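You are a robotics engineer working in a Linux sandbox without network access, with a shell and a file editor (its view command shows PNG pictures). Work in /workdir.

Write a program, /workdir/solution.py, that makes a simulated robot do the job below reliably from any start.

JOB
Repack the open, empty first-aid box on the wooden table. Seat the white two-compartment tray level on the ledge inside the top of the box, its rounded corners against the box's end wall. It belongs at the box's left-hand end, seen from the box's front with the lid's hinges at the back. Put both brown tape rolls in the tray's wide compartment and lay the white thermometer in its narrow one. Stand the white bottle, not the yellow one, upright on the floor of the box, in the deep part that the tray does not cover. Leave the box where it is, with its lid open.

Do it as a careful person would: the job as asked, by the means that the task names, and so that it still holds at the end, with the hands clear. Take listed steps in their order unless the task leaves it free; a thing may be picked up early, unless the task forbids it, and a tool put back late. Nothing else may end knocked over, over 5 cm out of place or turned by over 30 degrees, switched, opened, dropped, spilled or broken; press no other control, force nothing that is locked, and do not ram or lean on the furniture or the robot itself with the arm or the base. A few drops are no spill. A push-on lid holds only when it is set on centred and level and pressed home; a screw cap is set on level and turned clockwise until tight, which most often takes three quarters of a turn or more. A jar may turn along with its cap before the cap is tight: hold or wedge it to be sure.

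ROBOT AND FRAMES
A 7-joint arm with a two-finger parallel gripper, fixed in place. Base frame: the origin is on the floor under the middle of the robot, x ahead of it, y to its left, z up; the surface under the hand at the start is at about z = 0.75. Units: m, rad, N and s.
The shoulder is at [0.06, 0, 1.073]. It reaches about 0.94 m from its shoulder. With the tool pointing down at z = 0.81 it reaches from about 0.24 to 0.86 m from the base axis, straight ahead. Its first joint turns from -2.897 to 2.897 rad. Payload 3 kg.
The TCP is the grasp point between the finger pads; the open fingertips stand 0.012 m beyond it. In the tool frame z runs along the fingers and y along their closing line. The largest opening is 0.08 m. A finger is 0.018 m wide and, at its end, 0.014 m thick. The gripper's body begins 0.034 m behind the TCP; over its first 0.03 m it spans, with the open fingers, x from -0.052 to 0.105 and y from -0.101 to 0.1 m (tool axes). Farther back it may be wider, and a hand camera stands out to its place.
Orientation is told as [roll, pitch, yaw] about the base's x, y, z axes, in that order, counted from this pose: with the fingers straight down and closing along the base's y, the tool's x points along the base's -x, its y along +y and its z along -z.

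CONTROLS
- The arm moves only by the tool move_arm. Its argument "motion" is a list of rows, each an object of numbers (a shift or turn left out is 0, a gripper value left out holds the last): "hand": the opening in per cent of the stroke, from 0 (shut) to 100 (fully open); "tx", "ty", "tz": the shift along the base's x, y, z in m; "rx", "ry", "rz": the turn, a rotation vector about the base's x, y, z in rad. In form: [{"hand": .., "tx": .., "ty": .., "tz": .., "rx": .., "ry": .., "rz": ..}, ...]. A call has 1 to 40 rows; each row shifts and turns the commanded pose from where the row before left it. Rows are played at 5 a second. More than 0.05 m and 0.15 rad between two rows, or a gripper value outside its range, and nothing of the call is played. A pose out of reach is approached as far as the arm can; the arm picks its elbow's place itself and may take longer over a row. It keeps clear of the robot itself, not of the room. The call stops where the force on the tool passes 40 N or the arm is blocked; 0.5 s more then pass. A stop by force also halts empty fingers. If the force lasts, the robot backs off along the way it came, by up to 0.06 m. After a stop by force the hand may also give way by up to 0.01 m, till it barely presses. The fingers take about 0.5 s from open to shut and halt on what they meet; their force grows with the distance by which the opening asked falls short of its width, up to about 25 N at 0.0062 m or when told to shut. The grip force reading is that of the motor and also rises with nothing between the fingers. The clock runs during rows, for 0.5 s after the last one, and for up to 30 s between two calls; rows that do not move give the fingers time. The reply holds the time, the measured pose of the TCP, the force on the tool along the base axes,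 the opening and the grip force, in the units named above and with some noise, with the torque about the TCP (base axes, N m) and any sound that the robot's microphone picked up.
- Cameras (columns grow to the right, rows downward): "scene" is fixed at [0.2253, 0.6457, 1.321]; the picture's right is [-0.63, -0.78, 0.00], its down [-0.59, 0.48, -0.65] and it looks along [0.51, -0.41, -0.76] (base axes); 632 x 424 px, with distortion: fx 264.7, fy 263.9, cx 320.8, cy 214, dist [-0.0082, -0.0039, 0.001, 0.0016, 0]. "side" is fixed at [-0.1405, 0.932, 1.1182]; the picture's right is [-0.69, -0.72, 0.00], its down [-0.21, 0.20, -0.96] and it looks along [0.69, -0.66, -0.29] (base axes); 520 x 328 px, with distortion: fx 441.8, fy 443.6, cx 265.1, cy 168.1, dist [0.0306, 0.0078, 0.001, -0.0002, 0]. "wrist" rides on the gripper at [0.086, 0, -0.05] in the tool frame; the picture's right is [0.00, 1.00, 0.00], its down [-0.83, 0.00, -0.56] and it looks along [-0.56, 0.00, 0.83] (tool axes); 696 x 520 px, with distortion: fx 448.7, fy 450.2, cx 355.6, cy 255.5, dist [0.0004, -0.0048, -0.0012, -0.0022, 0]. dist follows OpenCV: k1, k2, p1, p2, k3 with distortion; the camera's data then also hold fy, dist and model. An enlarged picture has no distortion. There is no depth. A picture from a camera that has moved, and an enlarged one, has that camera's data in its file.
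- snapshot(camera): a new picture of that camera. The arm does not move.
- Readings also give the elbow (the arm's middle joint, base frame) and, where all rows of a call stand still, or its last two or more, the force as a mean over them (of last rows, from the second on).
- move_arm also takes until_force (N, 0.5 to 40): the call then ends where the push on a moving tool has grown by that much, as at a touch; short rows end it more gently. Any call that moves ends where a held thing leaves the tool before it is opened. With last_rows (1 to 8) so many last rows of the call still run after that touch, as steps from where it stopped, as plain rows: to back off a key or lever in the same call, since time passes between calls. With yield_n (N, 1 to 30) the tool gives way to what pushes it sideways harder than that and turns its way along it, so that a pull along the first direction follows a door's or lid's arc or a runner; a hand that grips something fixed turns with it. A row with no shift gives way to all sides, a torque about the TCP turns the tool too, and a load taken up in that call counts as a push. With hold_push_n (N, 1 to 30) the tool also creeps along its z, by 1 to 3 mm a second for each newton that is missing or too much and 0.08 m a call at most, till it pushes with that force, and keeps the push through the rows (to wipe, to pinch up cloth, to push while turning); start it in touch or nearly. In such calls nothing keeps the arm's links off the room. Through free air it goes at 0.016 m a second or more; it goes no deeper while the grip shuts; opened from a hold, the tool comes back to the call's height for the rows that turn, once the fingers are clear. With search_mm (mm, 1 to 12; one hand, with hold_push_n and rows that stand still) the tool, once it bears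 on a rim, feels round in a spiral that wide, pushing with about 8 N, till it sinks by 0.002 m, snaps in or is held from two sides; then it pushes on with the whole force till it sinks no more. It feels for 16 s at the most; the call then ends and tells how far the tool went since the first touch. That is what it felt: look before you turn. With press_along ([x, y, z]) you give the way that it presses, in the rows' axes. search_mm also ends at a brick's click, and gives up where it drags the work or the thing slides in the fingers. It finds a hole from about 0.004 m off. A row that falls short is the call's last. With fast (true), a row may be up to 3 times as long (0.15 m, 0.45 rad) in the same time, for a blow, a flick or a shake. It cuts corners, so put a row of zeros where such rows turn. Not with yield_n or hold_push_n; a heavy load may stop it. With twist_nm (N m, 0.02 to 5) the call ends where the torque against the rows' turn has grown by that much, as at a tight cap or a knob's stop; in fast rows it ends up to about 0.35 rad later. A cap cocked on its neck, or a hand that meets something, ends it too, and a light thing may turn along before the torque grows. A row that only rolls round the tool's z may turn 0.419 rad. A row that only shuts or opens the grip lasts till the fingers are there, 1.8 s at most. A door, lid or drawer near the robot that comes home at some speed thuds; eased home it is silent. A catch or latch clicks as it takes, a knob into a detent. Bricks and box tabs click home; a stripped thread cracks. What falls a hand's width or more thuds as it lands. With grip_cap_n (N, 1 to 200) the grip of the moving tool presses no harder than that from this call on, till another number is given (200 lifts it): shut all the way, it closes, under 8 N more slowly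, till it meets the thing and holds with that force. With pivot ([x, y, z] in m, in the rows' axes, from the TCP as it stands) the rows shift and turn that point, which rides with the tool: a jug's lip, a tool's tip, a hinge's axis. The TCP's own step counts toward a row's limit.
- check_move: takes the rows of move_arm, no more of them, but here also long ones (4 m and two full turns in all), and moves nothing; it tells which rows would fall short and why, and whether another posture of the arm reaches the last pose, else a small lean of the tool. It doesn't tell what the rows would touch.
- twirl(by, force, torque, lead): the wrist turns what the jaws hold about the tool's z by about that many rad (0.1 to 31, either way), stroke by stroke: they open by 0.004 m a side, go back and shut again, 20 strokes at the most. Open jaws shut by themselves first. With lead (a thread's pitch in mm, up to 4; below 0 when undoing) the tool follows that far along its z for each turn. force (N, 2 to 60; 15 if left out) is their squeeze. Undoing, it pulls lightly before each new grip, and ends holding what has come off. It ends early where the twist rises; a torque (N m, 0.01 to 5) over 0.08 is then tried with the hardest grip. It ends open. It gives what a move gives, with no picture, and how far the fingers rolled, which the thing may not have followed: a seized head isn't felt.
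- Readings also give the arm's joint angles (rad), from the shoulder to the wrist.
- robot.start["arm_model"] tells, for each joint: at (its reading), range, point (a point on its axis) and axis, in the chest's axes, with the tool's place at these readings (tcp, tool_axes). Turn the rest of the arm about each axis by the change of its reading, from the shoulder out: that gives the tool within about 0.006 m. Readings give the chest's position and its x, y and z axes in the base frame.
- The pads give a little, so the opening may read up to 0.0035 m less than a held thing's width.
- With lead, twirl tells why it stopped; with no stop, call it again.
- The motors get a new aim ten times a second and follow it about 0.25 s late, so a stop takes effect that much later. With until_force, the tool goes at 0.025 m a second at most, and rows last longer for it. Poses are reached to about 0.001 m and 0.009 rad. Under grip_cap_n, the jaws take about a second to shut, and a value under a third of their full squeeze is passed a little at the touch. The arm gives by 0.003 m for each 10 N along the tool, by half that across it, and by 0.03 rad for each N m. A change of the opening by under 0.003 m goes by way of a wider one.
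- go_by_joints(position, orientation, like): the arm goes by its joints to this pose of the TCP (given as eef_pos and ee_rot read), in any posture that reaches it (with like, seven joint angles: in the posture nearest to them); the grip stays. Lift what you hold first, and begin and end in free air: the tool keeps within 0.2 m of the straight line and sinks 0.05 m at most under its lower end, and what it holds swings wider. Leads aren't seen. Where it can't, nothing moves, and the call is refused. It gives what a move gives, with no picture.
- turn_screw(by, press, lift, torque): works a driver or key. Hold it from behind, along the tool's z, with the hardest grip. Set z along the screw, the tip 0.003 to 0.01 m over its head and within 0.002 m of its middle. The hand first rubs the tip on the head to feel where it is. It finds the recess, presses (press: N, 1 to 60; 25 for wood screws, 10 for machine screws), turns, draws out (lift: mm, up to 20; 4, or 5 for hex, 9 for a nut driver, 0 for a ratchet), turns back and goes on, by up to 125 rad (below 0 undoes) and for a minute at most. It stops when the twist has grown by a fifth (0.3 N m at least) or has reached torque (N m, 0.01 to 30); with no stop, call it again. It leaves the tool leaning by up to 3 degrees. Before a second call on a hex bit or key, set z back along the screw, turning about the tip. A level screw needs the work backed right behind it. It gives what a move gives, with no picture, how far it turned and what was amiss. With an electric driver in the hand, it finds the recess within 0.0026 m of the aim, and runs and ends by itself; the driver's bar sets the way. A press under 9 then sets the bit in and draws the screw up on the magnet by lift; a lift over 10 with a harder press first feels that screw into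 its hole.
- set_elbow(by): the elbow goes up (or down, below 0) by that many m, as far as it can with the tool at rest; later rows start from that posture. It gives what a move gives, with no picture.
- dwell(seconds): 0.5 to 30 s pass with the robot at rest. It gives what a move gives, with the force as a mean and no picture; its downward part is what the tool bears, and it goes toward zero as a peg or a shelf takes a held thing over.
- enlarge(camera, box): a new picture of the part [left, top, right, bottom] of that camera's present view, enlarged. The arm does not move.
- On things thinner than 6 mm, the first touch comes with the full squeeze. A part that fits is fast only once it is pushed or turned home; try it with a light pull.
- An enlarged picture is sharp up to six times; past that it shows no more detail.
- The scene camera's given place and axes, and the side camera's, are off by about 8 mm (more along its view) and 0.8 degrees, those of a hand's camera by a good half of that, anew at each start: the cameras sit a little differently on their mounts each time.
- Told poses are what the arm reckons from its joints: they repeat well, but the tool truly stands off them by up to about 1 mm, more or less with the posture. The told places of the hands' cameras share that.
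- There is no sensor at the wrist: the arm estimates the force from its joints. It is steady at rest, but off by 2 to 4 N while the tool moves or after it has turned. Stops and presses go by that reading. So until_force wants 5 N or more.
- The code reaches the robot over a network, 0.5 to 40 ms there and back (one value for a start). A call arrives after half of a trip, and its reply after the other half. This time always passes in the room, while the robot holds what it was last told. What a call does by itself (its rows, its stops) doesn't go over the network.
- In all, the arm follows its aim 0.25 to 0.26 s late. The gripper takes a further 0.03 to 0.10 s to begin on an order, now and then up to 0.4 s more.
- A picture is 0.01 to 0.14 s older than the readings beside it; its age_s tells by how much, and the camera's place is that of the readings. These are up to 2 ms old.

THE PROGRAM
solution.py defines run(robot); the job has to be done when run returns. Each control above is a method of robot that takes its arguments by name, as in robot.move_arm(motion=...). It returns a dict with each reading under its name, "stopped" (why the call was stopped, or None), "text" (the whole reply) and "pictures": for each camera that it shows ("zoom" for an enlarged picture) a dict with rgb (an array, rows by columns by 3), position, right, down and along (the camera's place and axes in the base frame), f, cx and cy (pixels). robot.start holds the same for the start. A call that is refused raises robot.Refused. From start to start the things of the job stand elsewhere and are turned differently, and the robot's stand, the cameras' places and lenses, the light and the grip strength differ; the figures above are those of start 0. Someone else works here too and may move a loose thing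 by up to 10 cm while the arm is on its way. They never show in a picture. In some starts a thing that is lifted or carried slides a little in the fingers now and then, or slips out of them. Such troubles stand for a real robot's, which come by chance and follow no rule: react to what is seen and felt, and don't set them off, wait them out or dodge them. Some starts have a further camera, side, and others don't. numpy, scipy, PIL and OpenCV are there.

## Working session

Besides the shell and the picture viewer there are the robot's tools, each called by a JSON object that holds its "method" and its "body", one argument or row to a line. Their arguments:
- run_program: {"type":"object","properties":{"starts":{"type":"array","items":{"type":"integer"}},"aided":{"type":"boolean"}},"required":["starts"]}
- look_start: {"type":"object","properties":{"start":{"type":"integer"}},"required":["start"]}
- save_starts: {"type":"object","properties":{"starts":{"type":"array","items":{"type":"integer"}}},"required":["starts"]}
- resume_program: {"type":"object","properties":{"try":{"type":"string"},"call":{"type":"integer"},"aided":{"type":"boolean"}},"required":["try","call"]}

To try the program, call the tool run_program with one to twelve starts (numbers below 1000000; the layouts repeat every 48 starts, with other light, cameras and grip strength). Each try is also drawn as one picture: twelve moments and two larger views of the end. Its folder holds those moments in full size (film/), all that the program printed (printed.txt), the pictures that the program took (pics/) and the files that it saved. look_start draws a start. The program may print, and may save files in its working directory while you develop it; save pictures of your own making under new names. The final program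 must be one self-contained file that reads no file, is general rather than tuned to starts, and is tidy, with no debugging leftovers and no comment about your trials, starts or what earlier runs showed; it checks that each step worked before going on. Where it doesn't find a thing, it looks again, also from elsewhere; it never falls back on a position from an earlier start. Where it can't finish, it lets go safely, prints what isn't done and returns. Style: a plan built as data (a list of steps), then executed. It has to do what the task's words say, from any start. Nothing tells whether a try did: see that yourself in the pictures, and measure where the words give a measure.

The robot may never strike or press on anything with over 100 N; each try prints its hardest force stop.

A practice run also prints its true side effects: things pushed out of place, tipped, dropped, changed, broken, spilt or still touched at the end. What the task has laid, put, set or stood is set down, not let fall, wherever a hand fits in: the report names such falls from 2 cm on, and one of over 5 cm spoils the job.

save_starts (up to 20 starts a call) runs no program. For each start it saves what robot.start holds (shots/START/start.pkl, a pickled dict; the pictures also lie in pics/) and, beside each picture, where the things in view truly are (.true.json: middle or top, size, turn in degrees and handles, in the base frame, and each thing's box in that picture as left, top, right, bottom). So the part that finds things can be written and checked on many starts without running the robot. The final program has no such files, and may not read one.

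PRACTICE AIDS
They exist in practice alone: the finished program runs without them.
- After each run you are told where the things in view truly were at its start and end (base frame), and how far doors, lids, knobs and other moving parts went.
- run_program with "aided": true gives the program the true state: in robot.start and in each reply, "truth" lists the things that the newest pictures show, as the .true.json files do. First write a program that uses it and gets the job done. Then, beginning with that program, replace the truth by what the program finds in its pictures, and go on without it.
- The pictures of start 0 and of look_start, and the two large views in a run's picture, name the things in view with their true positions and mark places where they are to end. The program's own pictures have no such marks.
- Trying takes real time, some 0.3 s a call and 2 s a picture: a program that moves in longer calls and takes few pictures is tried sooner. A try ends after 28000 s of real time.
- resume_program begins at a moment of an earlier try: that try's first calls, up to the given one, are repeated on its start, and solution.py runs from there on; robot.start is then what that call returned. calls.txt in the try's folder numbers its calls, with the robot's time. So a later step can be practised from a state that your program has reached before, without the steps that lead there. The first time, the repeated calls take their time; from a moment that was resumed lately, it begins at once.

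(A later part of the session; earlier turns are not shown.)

{"method": "run_program", "body": {
  "starts": [5,1,15,12,35,22],
  "aided": true
}}

```text
start 5: the program ran to its end; ended at 251 s after 144 calls; force stops 0; side effects: none; picture: runs/028_start5/film.png
truly, at the start (base frame, m): lift-out tray middle [0.515, 0.394, 0.766], turned -172.0 degrees; first-aid box ledge top [0.777, 0.294, 0.814], turned -89.0 degrees; plaster tape roll middle [0.472, 0.626, 0.762], turned 17.0 degrees; wide tray well top [0.535, 0.397, 0.753], turned -172.0 degrees; plaster tape roll middle [0.444, 0.169, 0.762], turned 16.0 degrees; digital thermometer middle [0.341, 0.362, 0.755], turned -118.0 degrees; narrow tray well top [0.475, 0.389, 0.753], turned -172.0 degrees; alcohol bottle middle [0.251, 0.4, 0.806], turned -43.0 degrees; clear case lid middle [0.56, -0.148, 0.778], turned to -0.0 degrees (shut 0.0, open 95.0); iodine swab sachet middle [0.57, -0.131, 0.758]; clear plastic case middle [0.559, -0.148, 0.761], turned -118.0 degrees; alcohol swab sachet middle [0.546, -0.173, 0.756]; paper scrap middle [0.578, -0.033, 0.754], its own corners [[0.557, -0.039, 0.75], [0.589, -0.052, 0.75], [0.593, -0.03, 0.755], [0.568, -0.014, 0.75]], 100% lying open; alcohol swab sachet middle [0.575, -0.125, 0.756]; long wrapped bandage middle [0.516, 0.084, 0.762]; cough syrup carton middle [0.615, -0.184, 0.771], turned -28.0 degrees
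truly, at the end (base frame, m): lift-out tray middle [0.777, 0.294, 0.831], turned -89.0 degrees; first-aid box ledge top [0.777, 0.295, 0.814], turned -90.0 degrees; plaster tape roll middle [0.472, 0.626, 0.762], turned 17.0 degrees; wide tray well top [0.777, 0.314, 0.817], turned -89.0 degrees; plaster tape roll middle [0.444, 0.169, 0.762], turned 16.0 degrees; digital thermometer middle [0.341, 0.362, 0.755], turned -118.0 degrees; narrow tray well top [0.778, 0.254, 0.817], turned -89.0 degrees; alcohol bottle middle [0.778, 0.182, 0.809], turned -177.0 degrees; long wrapped bandage middle [0.516, 0.084, 0.762]; torn foil wrapper middle [0.612, 0.031, 0.753], its own corners [[0.592, 0.102, 0.75], [0.531, 0.041, 0.762], [0.636, -0.049, 0.77], [0.684, 0.022, 0.759]], 100% lying open; torn paper sleeve middle [0.641, 0.064, 0.754], its own corners [[0.612, 0.088, 0.754], [0.63, 0.032, 0.759], [0.674, 0.042, 0.765], [0.654, 0.098, 0.76]], 100% lying open; paper scrap middle [0.578, -0.033, 0.754], its own corners [[0.557, -0.039, 0.75], [0.589, -0.052, 0.75], [0.593, -0.03, 0.755], [0.568, -0.014, 0.75]], 100% lying open; bottle cap middle [0.778, 0.182, 0.86], turned -177.0 degrees; bottle cap middle [0.76, -0.043, 0.839], turned -58.0 degrees; clear case lid middle [0.56, -0.148, 0.778], turned to -0.0 degrees (shut 0.0, open 95.0); short wrapped bandage middle [0.671, -0.055, 0.763]
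truly, parts that move: clear case lid turns from 0 (shut) to 95 (open) degrees: -0 at the start, -0 to -0 on the way, -0 at the end; thermometer button slides from 0 (shut) to 1 (open) mm: -0 at the start, -0 to -0 on the way, -0 at the end; red latch turns from 0 (shut) to 70 (open) degrees: 70.7 at the start, 70.7 to 70.7 on the way, 70.7 at the end; first-aid box lid turns from 0 (shut) to 90 (open) degrees: 107.7 at the start, 107.7 to 108 on the way, 108 at the end; red carry handle turns from 0 (shut) to 90 (open) degrees: 0.3 at the start, 0.3 to 0.3 on the way, 0.3 at the end
The box is packed.

start 1: the program ran to its end; ended at 225 s after 137 calls; force stops 0; side effects: none; picture: runs/028_start1/film.png
truly, at the start (base frame, m): lift-out tray middle [0.523, 0.245, 0.766], turned -44.0 degrees; first-aid box ledge top [0.777, 0.294, 0.814], turned -89.0 degrees; plaster tape roll middle [0.499, 0.427, 0.762], turned 34.0 degrees; wide tray well top [0.509, 0.259, 0.753], turned -44.0 degrees; plaster tape roll middle [0.36, 0.623, 0.762], turned -75.0 degrees; digital thermometer middle [0.312, 0.412, 0.755], turned -79.0 degrees; narrow tray well top [0.552, 0.217, 0.753], turned -44.0 degrees; alcohol bottle middle [0.231, 0.319, 0.806], turned 126.0 degrees; bottle cap middle [0.231, 0.319, 0.857], turned 126.0 degrees; long wrapped bandage middle [0.516, 0.084, 0.762]; paper scrap middle [0.578, -0.033, 0.754], its own corners [[0.557, -0.039, 0.75], [0.589, -0.052, 0.75], [0.593, -0.03, 0.755], [0.568, -0.014, 0.75]], 100% lying open; torn foil wrapper middle [0.612, 0.031, 0.753], its own corners [[0.592, 0.102, 0.75], [0.531, 0.041, 0.762], [0.636, -0.049, 0.77], [0.684, 0.022, 0.759]], 100% lying open; torn paper sleeve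 middle [0.641, 0.064, 0.754], its own corners [[0.612, 0.088, 0.754], [0.63, 0.032, 0.759], [0.674, 0.042, 0.765], [0.654, 0.098, 0.76]], 100% lying open
truly, at the end (base frame, m): lift-out tray middle [0.778, 0.293, 0.831], turned -89.0 degrees; first-aid box ledge top [0.778, 0.296, 0.814], turned -90.0 degrees; plaster tape roll middle [0.499, 0.427, 0.762], turned 34.0 degrees; wide tray well top [0.778, 0.313, 0.817], turned -89.0 degrees; plaster tape roll middle [0.36, 0.623, 0.762], turned -75.0 degrees; digital thermometer middle [0.312, 0.412, 0.755], turned -79.0 degrees; narrow tray well top [0.779, 0.253, 0.817], turned -89.0 degrees; alcohol bottle middle [0.779, 0.182, 0.809], turned 2.0 degrees; long wrapped bandage middle [0.516, 0.084, 0.762]; torn foil wrapper middle [0.612, 0.031, 0.753], its own corners [[0.592, 0.102, 0.75], [0.531, 0.041, 0.762], [0.636, -0.049, 0.77], [0.684, 0.022, 0.759]], 100% lying open; torn paper sleeve middle [0.641, 0.064, 0.754], its own corners [[0.612, 0.088, 0.754], [0.63, 0.032, 0.759], [0.674, 0.042, 0.765], [0.654, 0.098, 0.76]], 100% lying open; paper scrap middle [0.578, -0.033, 0.754], its own corners [[0.557, -0.039, 0.75], [0.589, -0.052, 0.75], [0.593, -0.03, 0.755], [0.568, -0.014, 0.75]], 100% lying open; bottle cap middle [0.779, 0.182, 0.86], turned 2.0 degrees; bottle cap middle [0.76, -0.043, 0.839], turned -58.0 degrees; clear case lid middle [0.56, -0.148, 0.778], turned to -0.0 degrees (shut 0.0, open 95.0); short wrapped bandage middle [0.671, -0.055, 0.763]
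truly, parts that move: thermometer button slides from 0 (shut) to 1 (open) mm: -0 at the start, -0 to -0 on the way, -0 at the end; clear case lid turns from 0 (shut) to 95 (open) degrees: -0 at the start, -0 to -0 on the way, -0 at the end; red latch turns from 0 (shut) to 70 (open) degrees: 70.7 at the start, 70.7 to 70.7 on the way, 70.7 at the end; first-aid box lid turns from 0 (shut) to 90 (open) degrees: 107.7 at the start, 107.7 to 108.1 on the way, 108.1 at the end; red carry handle turns from 0 (shut) to 90 (open) degrees: 0.3 at the start, 0.3 to 0.3 on the way, 0.3 at the end
The box is packed.

start 15: the program ran to its end; ended at 229 s after 141 calls; force stops 0; side effects: none; picture: runs/028_start15/film.png
truly, at the start (base frame, m): lift-out tray middle [0.48, 0.205, 0.766], turned -75.0 degrees; first-aid box ledge top [0.777, 0.244, 0.814], turned -89.0 degrees; plaster tape roll middle [0.577, 0.447, 0.762], turned 155.0 degrees; wide tray well top [0.475, 0.224, 0.753], turned -75.0 degrees; plaster tape roll middle [0.261, 0.336, 0.762], turned 19.0 degrees; digital thermometer middle [0.426, 0.466, 0.755], turned 159.0 degrees; narrow tray well top [0.49, 0.166, 0.753], turned -75.0 degrees; alcohol bottle middle [0.25, 0.205, 0.806], turned -77.0 degrees; bottle cap middle [0.25, 0.205, 0.857], turned -77.0 degrees; long wrapped bandage middle [0.516, 0.034, 0.762]; torn foil wrapper middle [0.612, -0.019, 0.753], its own corners [[0.592, 0.052, 0.75], [0.531, -0.009, 0.762], [0.636, -0.099, 0.77], [0.684, -0.028, 0.759]], 100% lying open
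truly, at the end (base frame, m): lift-out tray middle [0.777, 0.243, 0.831], turned -89.0 degrees; first-aid box ledge top [0.777, 0.244, 0.814], turned -89.0 degrees; plaster tape roll middle [0.577, 0.447, 0.762], turned 155.0 degrees; wide tray well top [0.777, 0.263, 0.817], turned -89.0 degrees; plaster tape roll middle [0.261, 0.336, 0.762], turned 19.0 degrees; digital thermometer middle [0.426, 0.466, 0.755], turned 159.0 degrees; narrow tray well top [0.778, 0.203, 0.817], turned -89.0 degrees; alcohol bottle middle [0.764, 0.13, 0.809], turned 115.0 degrees; long wrapped bandage middle [0.516, 0.034, 0.762]; bottle cap middle [0.764, 0.13, 0.86], turned 115.0 degrees; torn foil wrapper middle [0.612, -0.019, 0.753], its own corners [[0.592, 0.052, 0.75], [0.531, -0.009, 0.762], [0.636, -0.099, 0.77], [0.684, -0.028, 0.759]], 100% lying open; torn paper sleeve middle [0.641, 0.014, 0.754], its own corners [[0.612, 0.038, 0.754], [0.63, -0.018, 0.759], [0.674, -0.008, 0.765], [0.654, 0.048, 0.76]], 100% lying open; paper scrap middle [0.578, -0.083, 0.754], its own corners [[0.557, -0.089, 0.75], [0.589, -0.102, 0.75], [0.593, -0.08, 0.755], [0.568, -0.064, 0.75]], 100% lying open; bottle cap middle [0.76, -0.093, 0.839], turned -58.0 degrees; paper scrap middle [0.737, 0.054, 0.753], its own corners [[0.738, 0.077, 0.751], [0.717, 0.049, 0.751], [0.735, 0.032, 0.753], [0.754, 0.059, 0.75]], 100% lying open; first-aid box middle [0.78, 0.189, 0.802], turned -89.0 degrees
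truly, parts that move: clear case lid turns from 0 (shut) to 95 (open) degrees: -0 at the start, -0 to -0 on the way, -0 at the end; red latch turns from 0 (shut) to 70 (open) degrees: 70.7 at the start, 70.7 to 70.7 on the way, 70.7 at the end; first-aid box lid turns from 0 (shut) to 90 (open) degrees: 107.7 at the start, 107.7 to 107.7 on the way, 107.7 at the end; red carry handle turns from 0 (shut) to 90 (open) degrees: 0.3 at the start, 0.3 to 0.3 on the way, 0.3 at the end; thermometer button slides from 0 (shut) to 1 (open) mm: -0 at the start, -0 to -0 on the way, -0 at the end
The box is packed.

start 12: the program ran to its end; ended at 258 s after 152 calls; force stops 0; side effects: none; picture: runs/028_start12/film.png
truly, at the start (base frame, m): lift-out tray middle [0.52, 0.256, 0.766], turned 111.0 degrees; first-aid box ledge top [0.777, 0.294, 0.814], turned -89.0 degrees; plaster tape roll middle [0.548, 0.588, 0.762], turned -41.0 degrees; wide tray well top [0.527, 0.237, 0.753], turned 111.0 degrees; plaster tape roll middle [0.447, 0.538, 0.762], turned 164.0 degrees; digital thermometer middle [0.337, 0.619, 0.755], turned -118.0 degrees; narrow tray well top [0.506, 0.293, 0.753], turned 111.0 degrees; alcohol bottle middle [0.287, 0.417, 0.806], turned 35.0 degrees; bottle cap middle [0.287, 0.417, 0.857], turned 35.0 degrees; long wrapped bandage middle [0.517, 0.084, 0.762]
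truly, at the end (base frame, m): lift-out tray middle [0.778, 0.295, 0.831], turned -89.0 degrees; first-aid box ledge top [0.778, 0.296, 0.814], turned -90.0 degrees; plaster tape roll middle [0.548, 0.588, 0.762], turned -41.0 degrees; wide tray well top [0.778, 0.315, 0.817], turned -89.0 degrees; plaster tape roll middle [0.447, 0.538, 0.762], turned 164.0 degrees; digital thermometer middle [0.337, 0.619, 0.755], turned -118.0 degrees; narrow tray well top [0.778, 0.255, 0.817], turned -89.0 degrees; alcohol bottle middle [0.778, 0.184, 0.809], turned -111.0 degrees; long wrapped bandage middle [0.517, 0.084, 0.762]; torn foil wrapper middle [0.612, 0.031, 0.753], its own corners [[0.592, 0.101, 0.75], [0.531, 0.041, 0.762], [0.636, -0.049, 0.77], [0.684, 0.022, 0.759]], 100% lying open; torn paper sleeve middle [0.641, 0.064, 0.754], its own corners [[0.612, 0.088, 0.754], [0.63, 0.032, 0.759], [0.674, 0.042, 0.765], [0.654, 0.098, 0.76]], 100% lying open; paper scrap middle [0.578, -0.033, 0.754], its own corners [[0.557, -0.039, 0.75], [0.589, -0.052, 0.75], [0.593, -0.03, 0.755], [0.568, -0.014, 0.75]], 100% lying open; bottle cap middle [0.778, 0.184, 0.86], turned -111.0 degrees; bottle cap middle [0.76, -0.043, 0.839], turned -58.0 degrees; clear case lid middle [0.559, -0.148, 0.778], turned to -0.0 degrees (shut 0.0, open 95.0); short wrapped bandage middle [0.671, -0.055, 0.763]
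truly, parts that move: clear case lid turns from 0 (shut) to 95 (open) degrees: -0 at the start, -0 to -0 on the way, -0 at the end; red latch turns from 0 (shut) to 70 (open) degrees: 70.7 at the start, 70.7 to 70.7 on the way, 70.7 at the end; first-aid box lid turns from 0 (shut) to 90 (open) degrees: 107.7 at the start, 107.7 to 108.2 on the way, 108.2 at the end; red carry handle turns from 0 (shut) to 90 (open) degrees: 0.3 at the start, 0.3 to 0.3 on the way, 0.3 at the end; thermometer button slides from 0 (shut) to 1 (open) mm: -0 at the start, -0 to -0 on the way, -0 at the end
The box is packed.

start 35: the program ran to its end; ended at 291 s after 166 calls; force stops 0; side effects: none; picture: runs/028_start35/film.png
truly, at the start (base frame, m): lift-out tray middle [0.616, 0.337, 0.766], turned 8.0 degrees; first-aid box ledge top [0.827, 0.344, 0.814], turned -89.0 degrees; plaster tape roll middle [0.593, 0.648, 0.762], turned 125.0 degrees; wide tray well top [0.596, 0.334, 0.753], turned 8.0 degrees; plaster tape roll middle [0.349, 0.314, 0.762], turned -85.0 degrees; digital thermometer middle [0.479, 0.531, 0.755], turned -173.0 degrees; narrow tray well top [0.656, 0.343, 0.753], turned 8.0 degrees; alcohol bottle middle [0.308, 0.247, 0.806], turned -24.0 degrees; bottle cap middle [0.308, 0.247, 0.857], turned -24.0 degrees; thermometer button middle [0.532, 0.537, 0.762], slid to -0.0 (shut 0.0, open 0.001)
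truly, at the end (base frame, m): lift-out tray middle [0.827, 0.344, 0.831], turned -89.0 degrees; first-aid box ledge top [0.826, 0.345, 0.814], turned -89.0 degrees; plaster tape roll middle [0.593, 0.648, 0.762], turned 125.0 degrees; wide tray well top [0.826, 0.364, 0.817], turned -89.0 degrees; plaster tape roll middle [0.349, 0.314, 0.762], turned -85.0 degrees; digital thermometer middle [0.479, 0.531, 0.755], turned -173.0 degrees; narrow tray well top [0.827, 0.304, 0.817], turned -89.0 degrees; alcohol bottle middle [0.813, 0.231, 0.809], turned 140.0 degrees; long wrapped bandage middle [0.567, 0.134, 0.762]; paper scrap middle [0.628, 0.017, 0.754], its own corners [[0.607, 0.011, 0.75], [0.639, -0.002, 0.75], [0.643, 0.02, 0.755], [0.618, 0.036, 0.75]], 100% lying open; torn foil wrapper middle [0.662, 0.081, 0.753], its own corners [[0.642, 0.151, 0.75], [0.581, 0.091, 0.762], [0.686, 0.001, 0.77], [0.734, 0.072, 0.759]], 100% lying open; torn paper sleeve middle [0.691, 0.114, 0.754], its own corners [[0.662, 0.138, 0.754], [0.68, 0.082, 0.759], [0.724, 0.092, 0.765], [0.704, 0.147, 0.76]], 100% lying open; clear case lid middle [0.609, -0.098, 0.778], turned to -0.0 degrees (shut 0.0, open 95.0); bottle cap middle [0.813, 0.231, 0.86], turned 140.0 degrees; iodine swab sachet middle [0.62, -0.081, 0.758]; alcohol swab sachet middle [0.625, -0.075, 0.756]
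truly, parts that move: thermometer button slides from 0 (shut) to 1 (open) mm: -0 at the start, -0 to -0 on the way, -0 at the end; clear case lid turns from 0 (shut) to 95 (open) degrees: -0 at the start, -0 to -0 on the way, -0 at the end; red latch turns from 0 (shut) to 70 (open) degrees: 70.7 at the start, 70.7 to 70.7 on the way, 70.7 at the end; first-aid box lid turns from 0 (shut) to 90 (open) degrees: 107.7 at the start, 107.7 to 108.3 on the way, 108.3 at the end; red carry handle turns from 0 (shut) to 90 (open) degrees: 0.3 at the start, 0.3 to 0.3 on the way, 0.3 at the end
The box is packed.

start 22: the program ran to its end; ended at 321 s after 195 calls; force stops 0; side effects: none; picture: runs/028_start22/film.png
truly, at the start (base frame, m): lift-out tray middle [0.585, 0.213, 0.766], turned -21.0 degrees; first-aid box ledge top [0.777, 0.244, 0.814], turned -89.0 degrees; plaster tape roll middle [0.516, 0.546, 0.762], turned -37.0 degrees; wide tray well top [0.566, 0.22, 0.753], turned -21.0 degrees; plaster tape roll middle [0.408, 0.543, 0.762], turned 3.0 degrees; digital thermometer middle [0.274, 0.351, 0.755], turned 125.0 degrees; narrow tray well top [0.622, 0.199, 0.753], turned -21.0 degrees; alcohol bottle middle [0.312, 0.464, 0.806], turned 43.0 degrees; bottle cap middle [0.312, 0.464, 0.857], turned 43.0 degrees; long gauze roll middle [0.668, 0.39, 0.763]; short gauze roll middle [0.702, 0.343, 0.764]
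truly, at the end (base frame, m): lift-out tray middle [0.776, 0.245, 0.831], turned -89.0 degrees; first-aid box ledge top [0.776, 0.246, 0.814], turned -90.0 degrees; plaster tape roll middle [0.516, 0.546, 0.762], turned -37.0 degrees; wide tray well top [0.776, 0.265, 0.817], turned -89.0 degrees; plaster tape roll middle [0.408, 0.543, 0.762], turned 3.0 degrees; digital thermometer middle [0.274, 0.351, 0.755], turned 125.0 degrees; narrow tray well top [0.777, 0.205, 0.817], turned -89.0 degrees; alcohol bottle middle [0.776, 0.133, 0.809], turned 169.0 degrees; long wrapped bandage middle [0.516, 0.034, 0.762]; bottle cap middle [0.776, 0.133, 0.86], turned 169.0 degrees; torn foil wrapper middle [0.612, -0.019, 0.753], its own corners [[0.592, 0.052, 0.75], [0.531, -0.009, 0.762], [0.636, -0.099, 0.77], [0.684, -0.028, 0.759]], 100% lying open; torn paper sleeve middle [0.641, 0.014, 0.754], its own corners [[0.612, 0.038, 0.754], [0.63, -0.018, 0.759], [0.674, -0.008, 0.765], [0.654, 0.048, 0.76]], 100% lying open; paper scrap middle [0.578, -0.083, 0.754], its own corners [[0.557, -0.089, 0.75], [0.589, -0.102, 0.75], [0.593, -0.08, 0.755], [0.568, -0.064, 0.75]], 100% lying open; paper scrap middle [0.737, 0.054, 0.753], its own corners [[0.738, 0.077, 0.751], [0.717, 0.049, 0.751], [0.735, 0.032, 0.753], [0.754, 0.059, 0.75]], 100% lying open; bottle cap middle [0.76, -0.093, 0.839], turned -58.0 degrees; first-aid box middle [0.779, 0.191, 0.802], turned -90.0 degrees
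truly, parts that move: thermometer button slides from 0 (shut) to 1 (open) mm: -0 at the start, -0 to -0 on the way, -0 at the end; clear case lid turns from 0 (shut) to 95 (open) degrees: -0 at the start, -0 to -0 on the way, -0 at the end; red latch turns from 0 (shut) to 70 (open) degrees: 70.7 at the start, 70.7 to 70.7 on the way, 70.7 at the end; first-aid box lid turns from 0 (shut) to 90 (open) degrees: 107.7 at the start, 107.7 to 108.8 on the way, 108.8 at the end; red carry handle turns from 0 (shut) to 90 (open) degrees: 0.3 at the start, 0.3 to 0.3 on the way, 0.3 at the end
The box is packed.
```

```bash
cd /workdir && for n in 5 1 15 12 35 22; do echo "== $n"; sed -n '/CHAOS/,$p' runs/028_start$n/notes.txt | grep -E "Setback|make_room|sight bottle|feel_down|set_down" | sed 's/  */ /g; s/; the commanded.*//' | cut -c1-100 | awk '{printf "%s | ", substr($0, index($0,$4))}' | cut -c1-900; echo; done
```

```text
== 5
feel_down : left 0.4 w 49.9 | Setback: chaos. | sight bottle bottle: True match 0.82 n 1 err [ 0. -2.1 0. ] tilt 90/90 | make_room bottle | sight bottle bottle: True match 0.85 n 2 err [ 0.5 -1.3 0. ] tilt 90/90 | feel_down : left 0.3 w 62.1 | set_down bottle | feel_down : left 2.6 w 41.6 | sight bottle bottle: True match 0.96 n 1 err [ 0.1 -0.5 0. ] tilt 90/90 | sight bottle bottle: True match 0.78 n 2 err [-0.2 -0. 0. ] tilt 90/90 | feel_down : left 0.3 w 49.6 | set_down bottle | feel_down : left 2.4 w 25.0 | sight bottle bottle: True match 0.71 n 1 err [ 0. -1.9 2. ] tilt 0/0 | 

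== 1
feel_down : left 0.6 w 50.0 | Setback: chaos. | sight bottle bottle: True match 0.78 n 1 err [-0.5 1.9 0. ] tilt 90/90 | make_room bottle | sight bottle bottle: True match 0.56 n 2 err [0.4 1.2 0. ] tilt 90/90 | feel_down : left 0.2 w 62.2 | set_down bottle | feel_down : left 2.2 w 41.4 | sight bottle bottle: True match 0.92 n 1 err [0.5 1.8 0. ] tilt 90/90 | sight bottle bottle: True match 0.93 n 2 err [0.5 1. 0. ] tilt 90/90 | feel_down : left 0.5 w 50.0 | set_down bottle | feel_down : left 2.3 w 25.2 | sight bottle bottle: True match 0.70 n 1 err [-0.7 0.2 2. ] tilt 0/0 | 

== 15
feel_down : left -0.3 w 50.0 | Setback: chaos. | sight bottle bottle: True match 0.91 n 1 err [-0.4 -2.4 0. ] tilt 90/90 | make_room bottle | sight bottle bottle: True match 0.81 n 2 err [-0.4 -1.9 0. ] tilt 90/90 | feel_down : left -0.4 w 61.9 | set_down bottle | feel_down : left 1.4 w 41.8 | sight bottle bottle: True match 0.89 n 1 err [-0.8 -2.2 0. ] tilt 90/90 | sight bottle bottle: True match 0.92 n 2 err [-1.3 -1.8 0. ] tilt 90/90 | feel_down : left -0.1 w 49.7 | set_down bottle | feel_down : left 2.4 w 25.0 | sight bottle bottle: True match 0.73 n 1 err [-0.1 1.5 2. ] tilt 0/0 | 

== 12
feel_down : left 0.3 w 50.0 | Setback: chaos. | sight bottle bottle: True match 0.97 n 1 err [ 0.8 -1.9 0. ] tilt 90/90 | make_room bottle | sight bottle bottle: True match 0.86 n 2 err [ 0.3 -1.9 0. ] tilt 90/90 | feel_down : left 0.0 w 61.9 | set_down bottle | feel_down : left 1.7 w 41.6 | sight bottle bottle: True match 0.96 n 1 err [ 0.1 -1.3 0. ] tilt 90/90 | sight bottle bottle: True match 0.74 n 2 err [-0.2 -1.5 0. ] tilt 90/90 | feel_down : left 0.5 w 49.7 | set_down bottle | feel_down : left 1.8 w 24.8 | sight bottle bottle: True match 0.78 n 1 err [-0.7 -0.1 2. ] tilt 0/0 | 

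== 35
feel_down : left -0.4 w 49.7 | Setback: chaos. | sight bottle bottle: True match 0.87 n 1 err [ 0.7 -1.7 0. ] tilt 90/90 | make_room bottle | sight bottle bottle: True match 0.90 n 2 err [ 0.6 -1.5 0. ] tilt 90/90 | feel_down : left 0.3 w 62.0 | set_down bottle | feel_down : left 2.4 w 41.7 | sight bottle bottle: True match 0.93 n 1 err [-0.1 -2.1 0. ] tilt 90/90 | sight bottle bottle: True match 0.90 n 2 err [-1. -1.2 0. ] tilt 90/90 | feel_down : left 0.6 w 49.7 | set_down bottle | feel_down : left 2.6 w 25.1 | sight bottle bottle: True match 0.72 n 1 err [0.3 0.4 2. ] tilt 0/0 | 

== 22
feel_down : left -0.4 w 49.6 | Setback: chaos. | sight bottle bottle: True match 0.93 n 1 err [0.3 0.4 0. ] tilt 90/90 | make_room bottle | sight bottle bottle: True match 0.83 n 2 err [-0.2 -0.4 0. ] tilt 90/90 | feel_down : left 0.1 w 61.6 | set_down bottle | feel_down : left 2.2 w 41.4 | sight bottle bottle: True match 0.96 n 1 err [ 1.2 -1.6 0. ] tilt 90/90 | sight bottle bottle: True match 0.98 n 2 err [ 0.4 -1.7 0. ] tilt 90/90 | feel_down : left 0.1 w 50.0 | set_down bottle | was held up (stopped in row 25: the held thing left the tool | sight bottle bottle: True match 0.76 n 1 err [-0.5 -0.4 2. ] tilt 0/0 | sight bottle bottle: True match 0.70 n 1 err [ 0.1 -0.3 2. ] tilt 0/0 | feel_down : left -0.4 w 50.0 | set_down bottle | feel_down : left 1.8 w 25.1 | sight bottle bottle: True match 0.73 n 1 err [-0.5 -1.4 2. ] tilt 0/0 | 
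```

```bash
cd /workdir; ls; ls dev src; wc -l src/*.py solution.py; cat dev/build.sh
```

```text
dev
pics
runs
shots
solution.py
src
start0
view
dev:
__pycache__
aided.py
base.py
boxviews.pkl
build.sh
cal.pkl
cal0.py
captest.py
chaos.py
chaos.txt
cols.py
ed.py
fallback_v1.py
he.npy
lib.py
mont.py
peek.py
rect.py
res.py
shape.py
shape2.py
show.py
slides.py
slips.py
spy.py
summ.py
t.py
t1.py
t10.py
t11.py
t12.py
t13.py
t14.py
t15.py
t16.py
t16b.py
t17.py
t18.py
t19.py
t2.py
t20.py
t21.py
t22.py
t23.py
t24.py
t25.py
t26.py
t27.py
t28.py
t29.py
t3.py
t30.py
t31.py
t32.py
t4.py
t5.py
t6.py
t7.py
t8.py
t9.py
trace.py
x.npy
x2.npy

src:
10_shapes.py
30_arm.py
40_planner.py
45_vision.py
50_scene.py
60_handling.py
70_plan.py
   233 src/10_shapes.py
   133 src/30_arm.py
   396 src/40_planner.py
   415 src/45_vision.py
   218 src/50_scene.py
   196 src/60_handling.py
   162 src/70_plan.py
  1883 solution.py
  3636 total
#!/bin/bash
# build.sh [extra files]: solution.py from src/*.py
cd /workdir; cat src/[0-9]*.py "$@" > solution.py; python3 -c "import ast;ast.parse(open('solution.py').read())" && wc -l solution.py
```

```bash
cd /workdir; cat src/10_shapes.py src/30_arm.py
```

```text
"""Repack the first-aid box: seat the tray, fill it, and stand the white bottle beside it.

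Things are found with the wrist camera by their colours and outlines, and the camera's seat on
the hand is calibrated on the way. Grips, goals and paths are chosen from candidates by reach and
clearance. Poses are 4 x 4 matrices in the base frame; a thing's frame lies in the middle of its foot.
"""
from dataclasses import dataclass, field, replace
from functools import lru_cache, partial
from itertools import product
from typing import Callable

import cv2
import numpy as np
from scipy.ndimage import gaussian_filter1d, map_coordinates
from scipy.spatial.transform import Rotation

rad = np.radians
TABLE_Z = 0.75
TOOL_DOWN = np.diag([-1.0, 1.0, -1.0])


class Setback(Exception):
    """An attempt did not work out; the step may look again and start over."""


# ---------------------------------------------------------------------------------------------
# Poses
# ---------------------------------------------------------------------------------------------

def pose(x=0.0, y=0.0, z=0.0, yaw=0.0, pitch=0.0, roll=0.0):
    result = np.eye(4)
    result[:3, :3] = Rotation.from_euler("xyz", [roll, pitch, yaw]).as_matrix()
    result[:3, 3] = x, y, z
    return result


def hand_pose(point, yaw, lean=0.0):
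    """The tool at a point, facing along yaw, its fingertips leaning that way by lean."""
    result = pose(*point, yaw, -lean)
    result[:3, :3] = result[:3, :3] @ TOOL_DOWN
    return result


def twist(vector):
    """A shift and a rotation vector as a pose."""
    result = np.eye(4)
    result[:3, :3] = Rotation.from_rotvec(vector[3:]).as_matrix()
    result[:3, 3] = vector[:3]
    return result


def inverse(poses):
    return np.linalg.inv(poses)


def carry(poses, points):
    """Points, given in the frame of one pose or of many, in the outer frame."""
    return points @ np.swapaxes(poses[..., :3, :3], -1, -2) + poses[..., None, :3, 3]


def shifted(poses, x=0.0, y=0.0, z=0.0):
    result = poses.copy()
    result[..., :3, 3] += np.stack(np.broadcast_arrays(x, y, z), -1)
    return result


def backed(tools, distance):
    """Poses of the tool drawn back upward, as steeply as it goes without a shift along the closing line."""
    closing = tools[..., :3, 1]
    return shifted(tools, *(distance * unit([0, 0, 1] - closing * closing[..., 2:])).T)


def heading(frame):
    return np.arctan2(frame[1, 0], frame[0, 0])


def tilt(frame):
    return np.arccos(np.clip(frame[2, 2], -1, 1))


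def apart(first, second):
    return np.linalg.norm(first[:3, 3] - second[:3, 3])


def turn_between(first, second):
    return Rotation.from_matrix(second[:3, :3] @ first[:3, :3].T).as_rotvec()


def wrapped(angle, middle=0.0):
    return (angle - middle + np.pi) % (2 * np.pi) - np.pi + middle


def ramp(values, low, high):
    return np.clip((values - low) / (high - low), 0, 1)


def unit(vectors):
    return vectors / np.maximum(np.linalg.norm(vectors, axis=-1, keepdims=True), 1e-12)


# ---------------------------------------------------------------------------------------------
# Shapes, each a list of convex point sets
# ---------------------------------------------------------------------------------------------

def rounded(half_x, half_y, z, radius, right_radius=None):
    """A level rectangle with rounded corners; those at +x may have a radius of their own."""
    right = radius if right_radius is None else right_radius
    corners = []
    for k, (sx, sy, r) in enumerate([(1, 1, right), (-1, 1, radius), (-1, -1, radius), (1, -1, right)]):
        angle = rad(90 * k + np.linspace(0, 90, 7))
        corners.append(np.c_[sx * (half_x - r) + r * np.cos(angle),
                             sy * (half_y - r) + r * np.sin(angle), np.full(7, z)])
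    return np.vstack(corners)


def lathe(*profile):
    """Circles about z, from pairs of radius and height."""
    angle = np.linspace(0, 2 * np.pi, 24, endpoint=False)
    return np.vstack([np.c_[r * np.cos(angle), r * np.sin(angle), np.full(24, z)] for r, z in profile])


def evenly(corners, count):
    """So many points at even distances on a closed line."""
    corners = np.vstack([corners, corners[:1]])
    run = np.r_[0, np.cumsum(np.linalg.norm(np.diff(corners, axis=0), axis=1))]
    return np.stack([np.interp(np.linspace(0, run[-1], count, endpoint=False), run, axis) for axis in corners.T], 1)


def block(xs, ys, zs):
    return np.array(list(product(xs, ys, zs)), float)


# The box's x runs to its right and its y to its hinges. The tray's x runs from its rounded end to
# its straight one, so a seated tray has the box's axes. The thermometer's x runs to its tip.
BOX_RIM, BOX_LEDGE, BOX_FLOOR = 0.0985, 0.064, 0.003
BOX_OUTER, BOX_OPENING, BOX_WELL = (0.128, 0.088, 0.042), (0.121, 0.0805, 0.034), (0.109, 0.067, 0.025)
HINGE_Y, LID_SLOPE = 0.094, rad(17.0)
TRAY_HALF, TRAY_RIM, TRAY_FLOOR, TRAY_WALL = (0.063, 0.078), 0.033, 0.003, 0.002
TRAY_CORNERS, DIVIDER_X, SEAT_X = (0.032, 0.004), 0.019, -0.0535
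WIDE_X, NARROW_X = -0.0215, 0.0405
ROLL_RADIUS, CORE_RADIUS, ROLL_HEIGHT = 0.0175, 0.0127, 0.025
THERMOMETER_HALF, THERMOMETER_HEIGHT, THERMOMETER_TIP = 0.0098, 0.011, 0.064
BOTTLE_RADIUS, BOTTLE_HEIGHT, CAP_RADIUS = 0.021, 0.116, 0.013

SHAPES = {
    "box": [np.vstack([rounded(*BOX_OUTER[:2], z, BOX_OUTER[2]) for z in (0.0905, BOX_RIM)]),
            np.vstack([rounded(0.1223, 0.0815, 0.062, 0.0365), rounded(0.1238, 0.083, 0.092, 0.038)]),
            np.vstack([rounded(0.1112, 0.0703, 0.0015, 0.025), rounded(0.1168, 0.0785, BOX_LEDGE, 0.034)]),
            block((-0.030, 0.030), (-0.093, -0.086), (0.0895, 0.097))],
    "tray": [np.vstack([rounded(0.0622, 0.0772, 0.0, 0.0312, 0.003),
                        rounded(*TRAY_HALF, TRAY_RIM, *TRAY_CORNERS)])],
    "roll": [lathe((ROLL_RADIUS, 0.0), (ROLL_RADIUS, ROLL_HEIGHT - 0.001), (0.016, ROLL_HEIGHT))],
    "thermometer": [np.vstack([block((-0.062, 0.002), (-0.0098, 0.0098), (0.0015, 0.0095)),
                               block((-0.064, 0.002), (-0.008, 0.008), (0.0, THERMOMETER_HEIGHT)),
                               block((0.024,), (-0.003, 0.003), (0.0, THERMOMETER_HEIGHT)),
                               block((0.026,), (-0.0042, 0.0042), (0.002, 0.009))]),
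                    np.vstack([block((0.026,), (-0.003, 0.003), (0.0025, 0.0085)),
                               block((0.052,), (-0.002, 0.002), (0.0035, 0.0075)),
                               block((0.064,), (-0.0014, 0.0014), (0.004, 0.007))])],
    "bottle": [lathe((0.019, 0.0), (BOTTLE_RADIUS, 0.003), (BOTTLE_RADIUS, 0.068), (0.019, 0.079),
                     (0.0155, 0.088), (0.011, 0.097)),
               lathe((CAP_RADIUS, 0.098), (CAP_RADIUS, BOTTLE_HEIGHT))],
    "yellow bottle": [lathe((0.021, 0.0), (0.021, 0.075), (0.015, 0.1))],
}


# The ways in which a thing can come to rest on a level surface.
RESTS = {
    "box": [pose()], "tray": [pose()],
    "thermometer": [pose(), pose(0, THERMOMETER_HEIGHT / 2, THERMOMETER_HALF, roll=rad(90))],
    "roll": [pose(), pose(-ROLL_HEIGHT / 2, 0, ROLL_RADIUS, pitch=rad(90))],
    "bottle": [pose(), pose(-BOTTLE_HEIGHT / 2, 0, BOTTLE_RADIUS, pitch=rad(90))],
}
ROUND = ("roll", "bottle")


@dataclass(eq=False)
class Thing:
    """A thing, with the views that have shown it in its pose; without any, the pose is only a guess.

    It is askew where it rests on something uneven, fallen from a slip till it is set down again,
    and parked once it has been set aside."""
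    kind: str
    pose: np.ndarray
    views: list = field(default_factory=list)
    askew: bool = False
    fallen: bool = False
    parked: bool = False

    @property
    def upright(self):
        return tilt(self.pose) < rad(50)

    @property
    def parts(self):
        return [carry(self.pose, part) for part in SHAPES[self.kind]]

    @property
    def points(self):
        return np.vstack(self.parts)

    @property
    def middle(self):
        local = np.vstack(SHAPES[self.kind])
        return carry(self.pose, (local.min(0) + local.max(0))[None] / 2)[0]


def hand_points(opening):
    """Points on the hand's lower side in the tool frame, and the room that each of them needs."""
    across = np.linspace(-0.009, 0.009, 5)
    outer = [(0.0, 0.012), (0.0035, 0.012), (0.007, 0.012), (0.0105, 0.012), (0.014, 0.012), (0.0, 0.002),
             (0.014, 0.002), (0.0, -0.008), (0.0145, -0.008), (0.018, -0.012), (0.0215, -0.016),
             (0.026, -0.022), (0.026, -0.030)]
    fingers = [(x, side * (opening / 2 + y), z) for x in across for side in (-1, 1) for y, z in outer]
    wings = np.linspace(-0.101, 0.101, 21)
    body = np.vstack([
        block((-0.019, 0.0, 0.019), wings, (-0.034,)),
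        block((-0.024, 0.024), wings[::2], (-0.07, -0.11)),
        block((-0.052, -0.04), (-0.016, 0.0, 0.016), (-0.040, -0.075)),
        [(x, y, z) for x, z in ((0.075, -0.064), (0.086, -0.054), (0.097, -0.046), (0.111, -0.066))
         for y in (-0.015, 0.0, 0.015)],
        [(0.04, 0.0, -0.084), (0.06, 0.0, -0.075)],
        lathe((0.046, -0.105), (0.055, -0.17), (0.06, -0.24))[::2]])
    return np.vstack([fingers, body]), np.r_[np.full(len(fingers), 0.002), np.full(len(body), 0.006)]


def finger_parts(opening):
    """Both fingers in the tool frame."""
    pieces = (((0.0, 0.014), (-0.008, 0.012)), ((0.002, 0.026), (-0.034, -0.022)))
    tip, root = (block((-0.0095, 0.0095), opening / 2 + np.array(ys), zs) for ys, zs in pieces)
    return [part * [1, side, 1] for part in (tip, np.vstack([tip[tip[:, 2] < 0], root])) for side in (-1, 1)]


# ---------------------------------------------------------------------------------------------
# The arm
# ---------------------------------------------------------------------------------------------

STROKE = 0.08
ROW_SHIFT, ROW_TURN, ROWS_PER_CALL = 0.04, 0.13, 40
STRAIGHT_ELBOW, FOREARM_KINK = 0.467, 0.212
TOUCH_N = 7.0


class Arm:
    """Moves the tool by poses, and knows which poses are in easy reach with the elbow up."""

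    def __init__(self, robot):
        self.robot = robot
        self.reading = robot.start
        model = robot.start["arm_model"]
        joints = np.array(model["point"])
        tool_z = np.array(model["tool_axes"])[2]
        self.shoulder = joints[1] + robot.start["chest position"]
        self.upper = np.linalg.norm(joints[3] - joints[1])
        self.fore = np.linalg.norm(joints[4] - joints[3])
        self.tool_length = (model["tcp"] - joints[4]) @ tool_z
        self.tool_offset = np.linalg.norm(np.cross(model["tcp"] - joints[4], tool_z))
        self.roll_range = model["range"][6]
        self.aim = self.pose
        self.opening = STROKE

    @property
    def pose(self):
        result = pose(*self.reading["eef_pos"], *self.reading["ee_rot"][::-1])
        result[:3, :3] = result[:3, :3] @ TOOL_DOWN
        return result

    @property
    def width(self):
        return self.reading["grip_width"]

    def bearing(self, point):
        return np.arctan2(point[..., 1] - self.shoulder[1], point[..., 0] - self.shoulder[0])

    def radius(self, point):
        return np.linalg.norm(point[..., :2] - self.shoulder[:2], axis=-1)

    def point_at(self, bearing, radius, z):
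        return np.r_[self.shoulder[:2] + radius * np.array([np.cos(bearing), np.sin(bearing)]), z]

    def slack(self, poses):
        """How far, in rad, the joints stay from an awkward posture; negative is out of reach."""
        along = poses[..., :3, 2]
        flange = poses[..., :3, 3] - self.tool_length * along - self.shoulder
        forearm = unit(flange * [1, 1, 0])
        for _ in range(8):
            offset = unit(forearm - along * np.sum(forearm * along, -1, keepdims=True))
            wrist = flange - self.tool_offset * offset
            span, out = np.linalg.norm(wrist, axis=-1), np.linalg.norm(wrist[..., :2], axis=-1)
            cosine = (span ** 2 - self.upper ** 2 - self.fore ** 2) / (2 * self.upper * self.fore)
            bend = np.arccos(np.clip(cosine, -1, 1))
            pitch = (np.arctan2(wrist[..., 2], out) - FOREARM_KINK
                     - np.arctan2(self.upper * np.sin(bend), self.fore + self.upper * np.cos(bend)))
            forearm = unit(wrist * [1, 1, 0]) * np.cos(pitch)[..., None] + np.sin(pitch)[..., None] * [0, 0, 1]
        elbow = STRAIGHT_ELBOW + bend - 10 * np.maximum(cosine - 1, 0)
        wrist_bend = np.arccos(np.clip(np.sum(forearm * along, -1), -1, 1))
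        outward = np.sum(unit(np.cross(offset, along)) * unit(np.cross([0, 0, 1], wrist)), -1)
        roll = wrapped(np.arctan2(np.sum(offset * poses[..., :3, 1], -1), -np.sum(offset * poses[..., :3, 0], -1)),
                       np.mean(self.roll_range))
        return np.min([elbow - 0.72, 2.97 - elbow, wrist_bend - 0.25, outward - 0.2, 5 * (out - 0.14),
                       roll - self.roll_range[0] - 0.15, self.roll_range[1] - 0.15 - roll], axis=0)

    def play(self, rows, **options):
        """Play rows; True if all of them were played in full."""
        for first in range(0, len(rows), ROWS_PER_CALL):
            self.reading = self.robot.move_arm(motion=rows[first:first + ROWS_PER_CALL], **options)
            if self.reading["stopped"] or "out of reach" in self.reading["text"]:
                self.aim = self.pose
                return False
        return True

    def follow(self, path, row_shift=ROW_SHIFT, opening=None, **options):
        """Go through the poses of a path; True if the tool got to its end."""
        rows = []
        for target in path:
            step = np.r_[target[:3, 3] - self.aim[:3, 3], turn_between(self.aim, target)]
            count = int(np.ceil(max(np.linalg.norm(step[:3]) / row_shift, np.linalg.norm(step[3:]) / ROW_TURN, 1e-6)))
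            rows += [dict(zip(("tx", "ty", "tz", "rx", "ry", "rz"), (step / count).tolist())) for _ in range(count)]
            self.aim = target
        if opening is not None:
            self.opening = opening
            rows[0]["hand"] = 100 * opening / STROKE
        arrived = self.play(rows, **options) and apart(self.pose, path[-1]) < 0.008
        self.aim = self.aim if arrived else self.pose
        return arrived

    def go(self, *path, **options):
        if not self.follow(path, **options):
            raise Setback(f"the arm was held up ({self.reading['stopped'] or 'out of reach'})")

    def settle(self, target, tolerance=0.0007):
        """Go to a pose, and take out what the arm falls short by."""
        self.go(target, row_shift=0.02)
        for _ in range(3):
            if apart(self.pose, target) < tolerance and np.linalg.norm(turn_between(self.pose, target)) < 0.005:
                break
            self.aim = self.pose
            self.go(target)

    def feel_down(self, target, force=TOUCH_N):
        """Go gently down to a pose; returns how far above it the tool met something, twice if early."""
        left = np.inf
        for _ in range(3):
            self.follow([target], row_shift=0.005, until_force=force)
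            before, left = left, self.pose[2, 3] - target[2, 3]
            if left < 0.005 or before - left < 0.0015:
                break
            self.follow([shifted(self.pose, z=0.003)])
        return left

    def grip(self, opening, rows=1):
        self.opening = opening
        self.play([{"hand": 100 * opening / STROKE}] * rows)

    def rest(self, seconds=0.5):
        self.reading = self.robot.dwell(seconds=seconds)

    def raise_elbow(self):
        """Bring the elbow back over the line from shoulder to wrist where it has drifted aside."""
        elbow = np.array(self.reading["elbow"]) - self.shoulder
        wrist = self.pose[:3, 3] - self.tool_length * self.pose[:3, 2] - self.shoulder
        if abs(elbow @ unit(np.cross([0, 0, 1], wrist))) > 0.07:
            self.reading = self.robot.set_elbow(by=0.3)
            self.aim = self.pose
```

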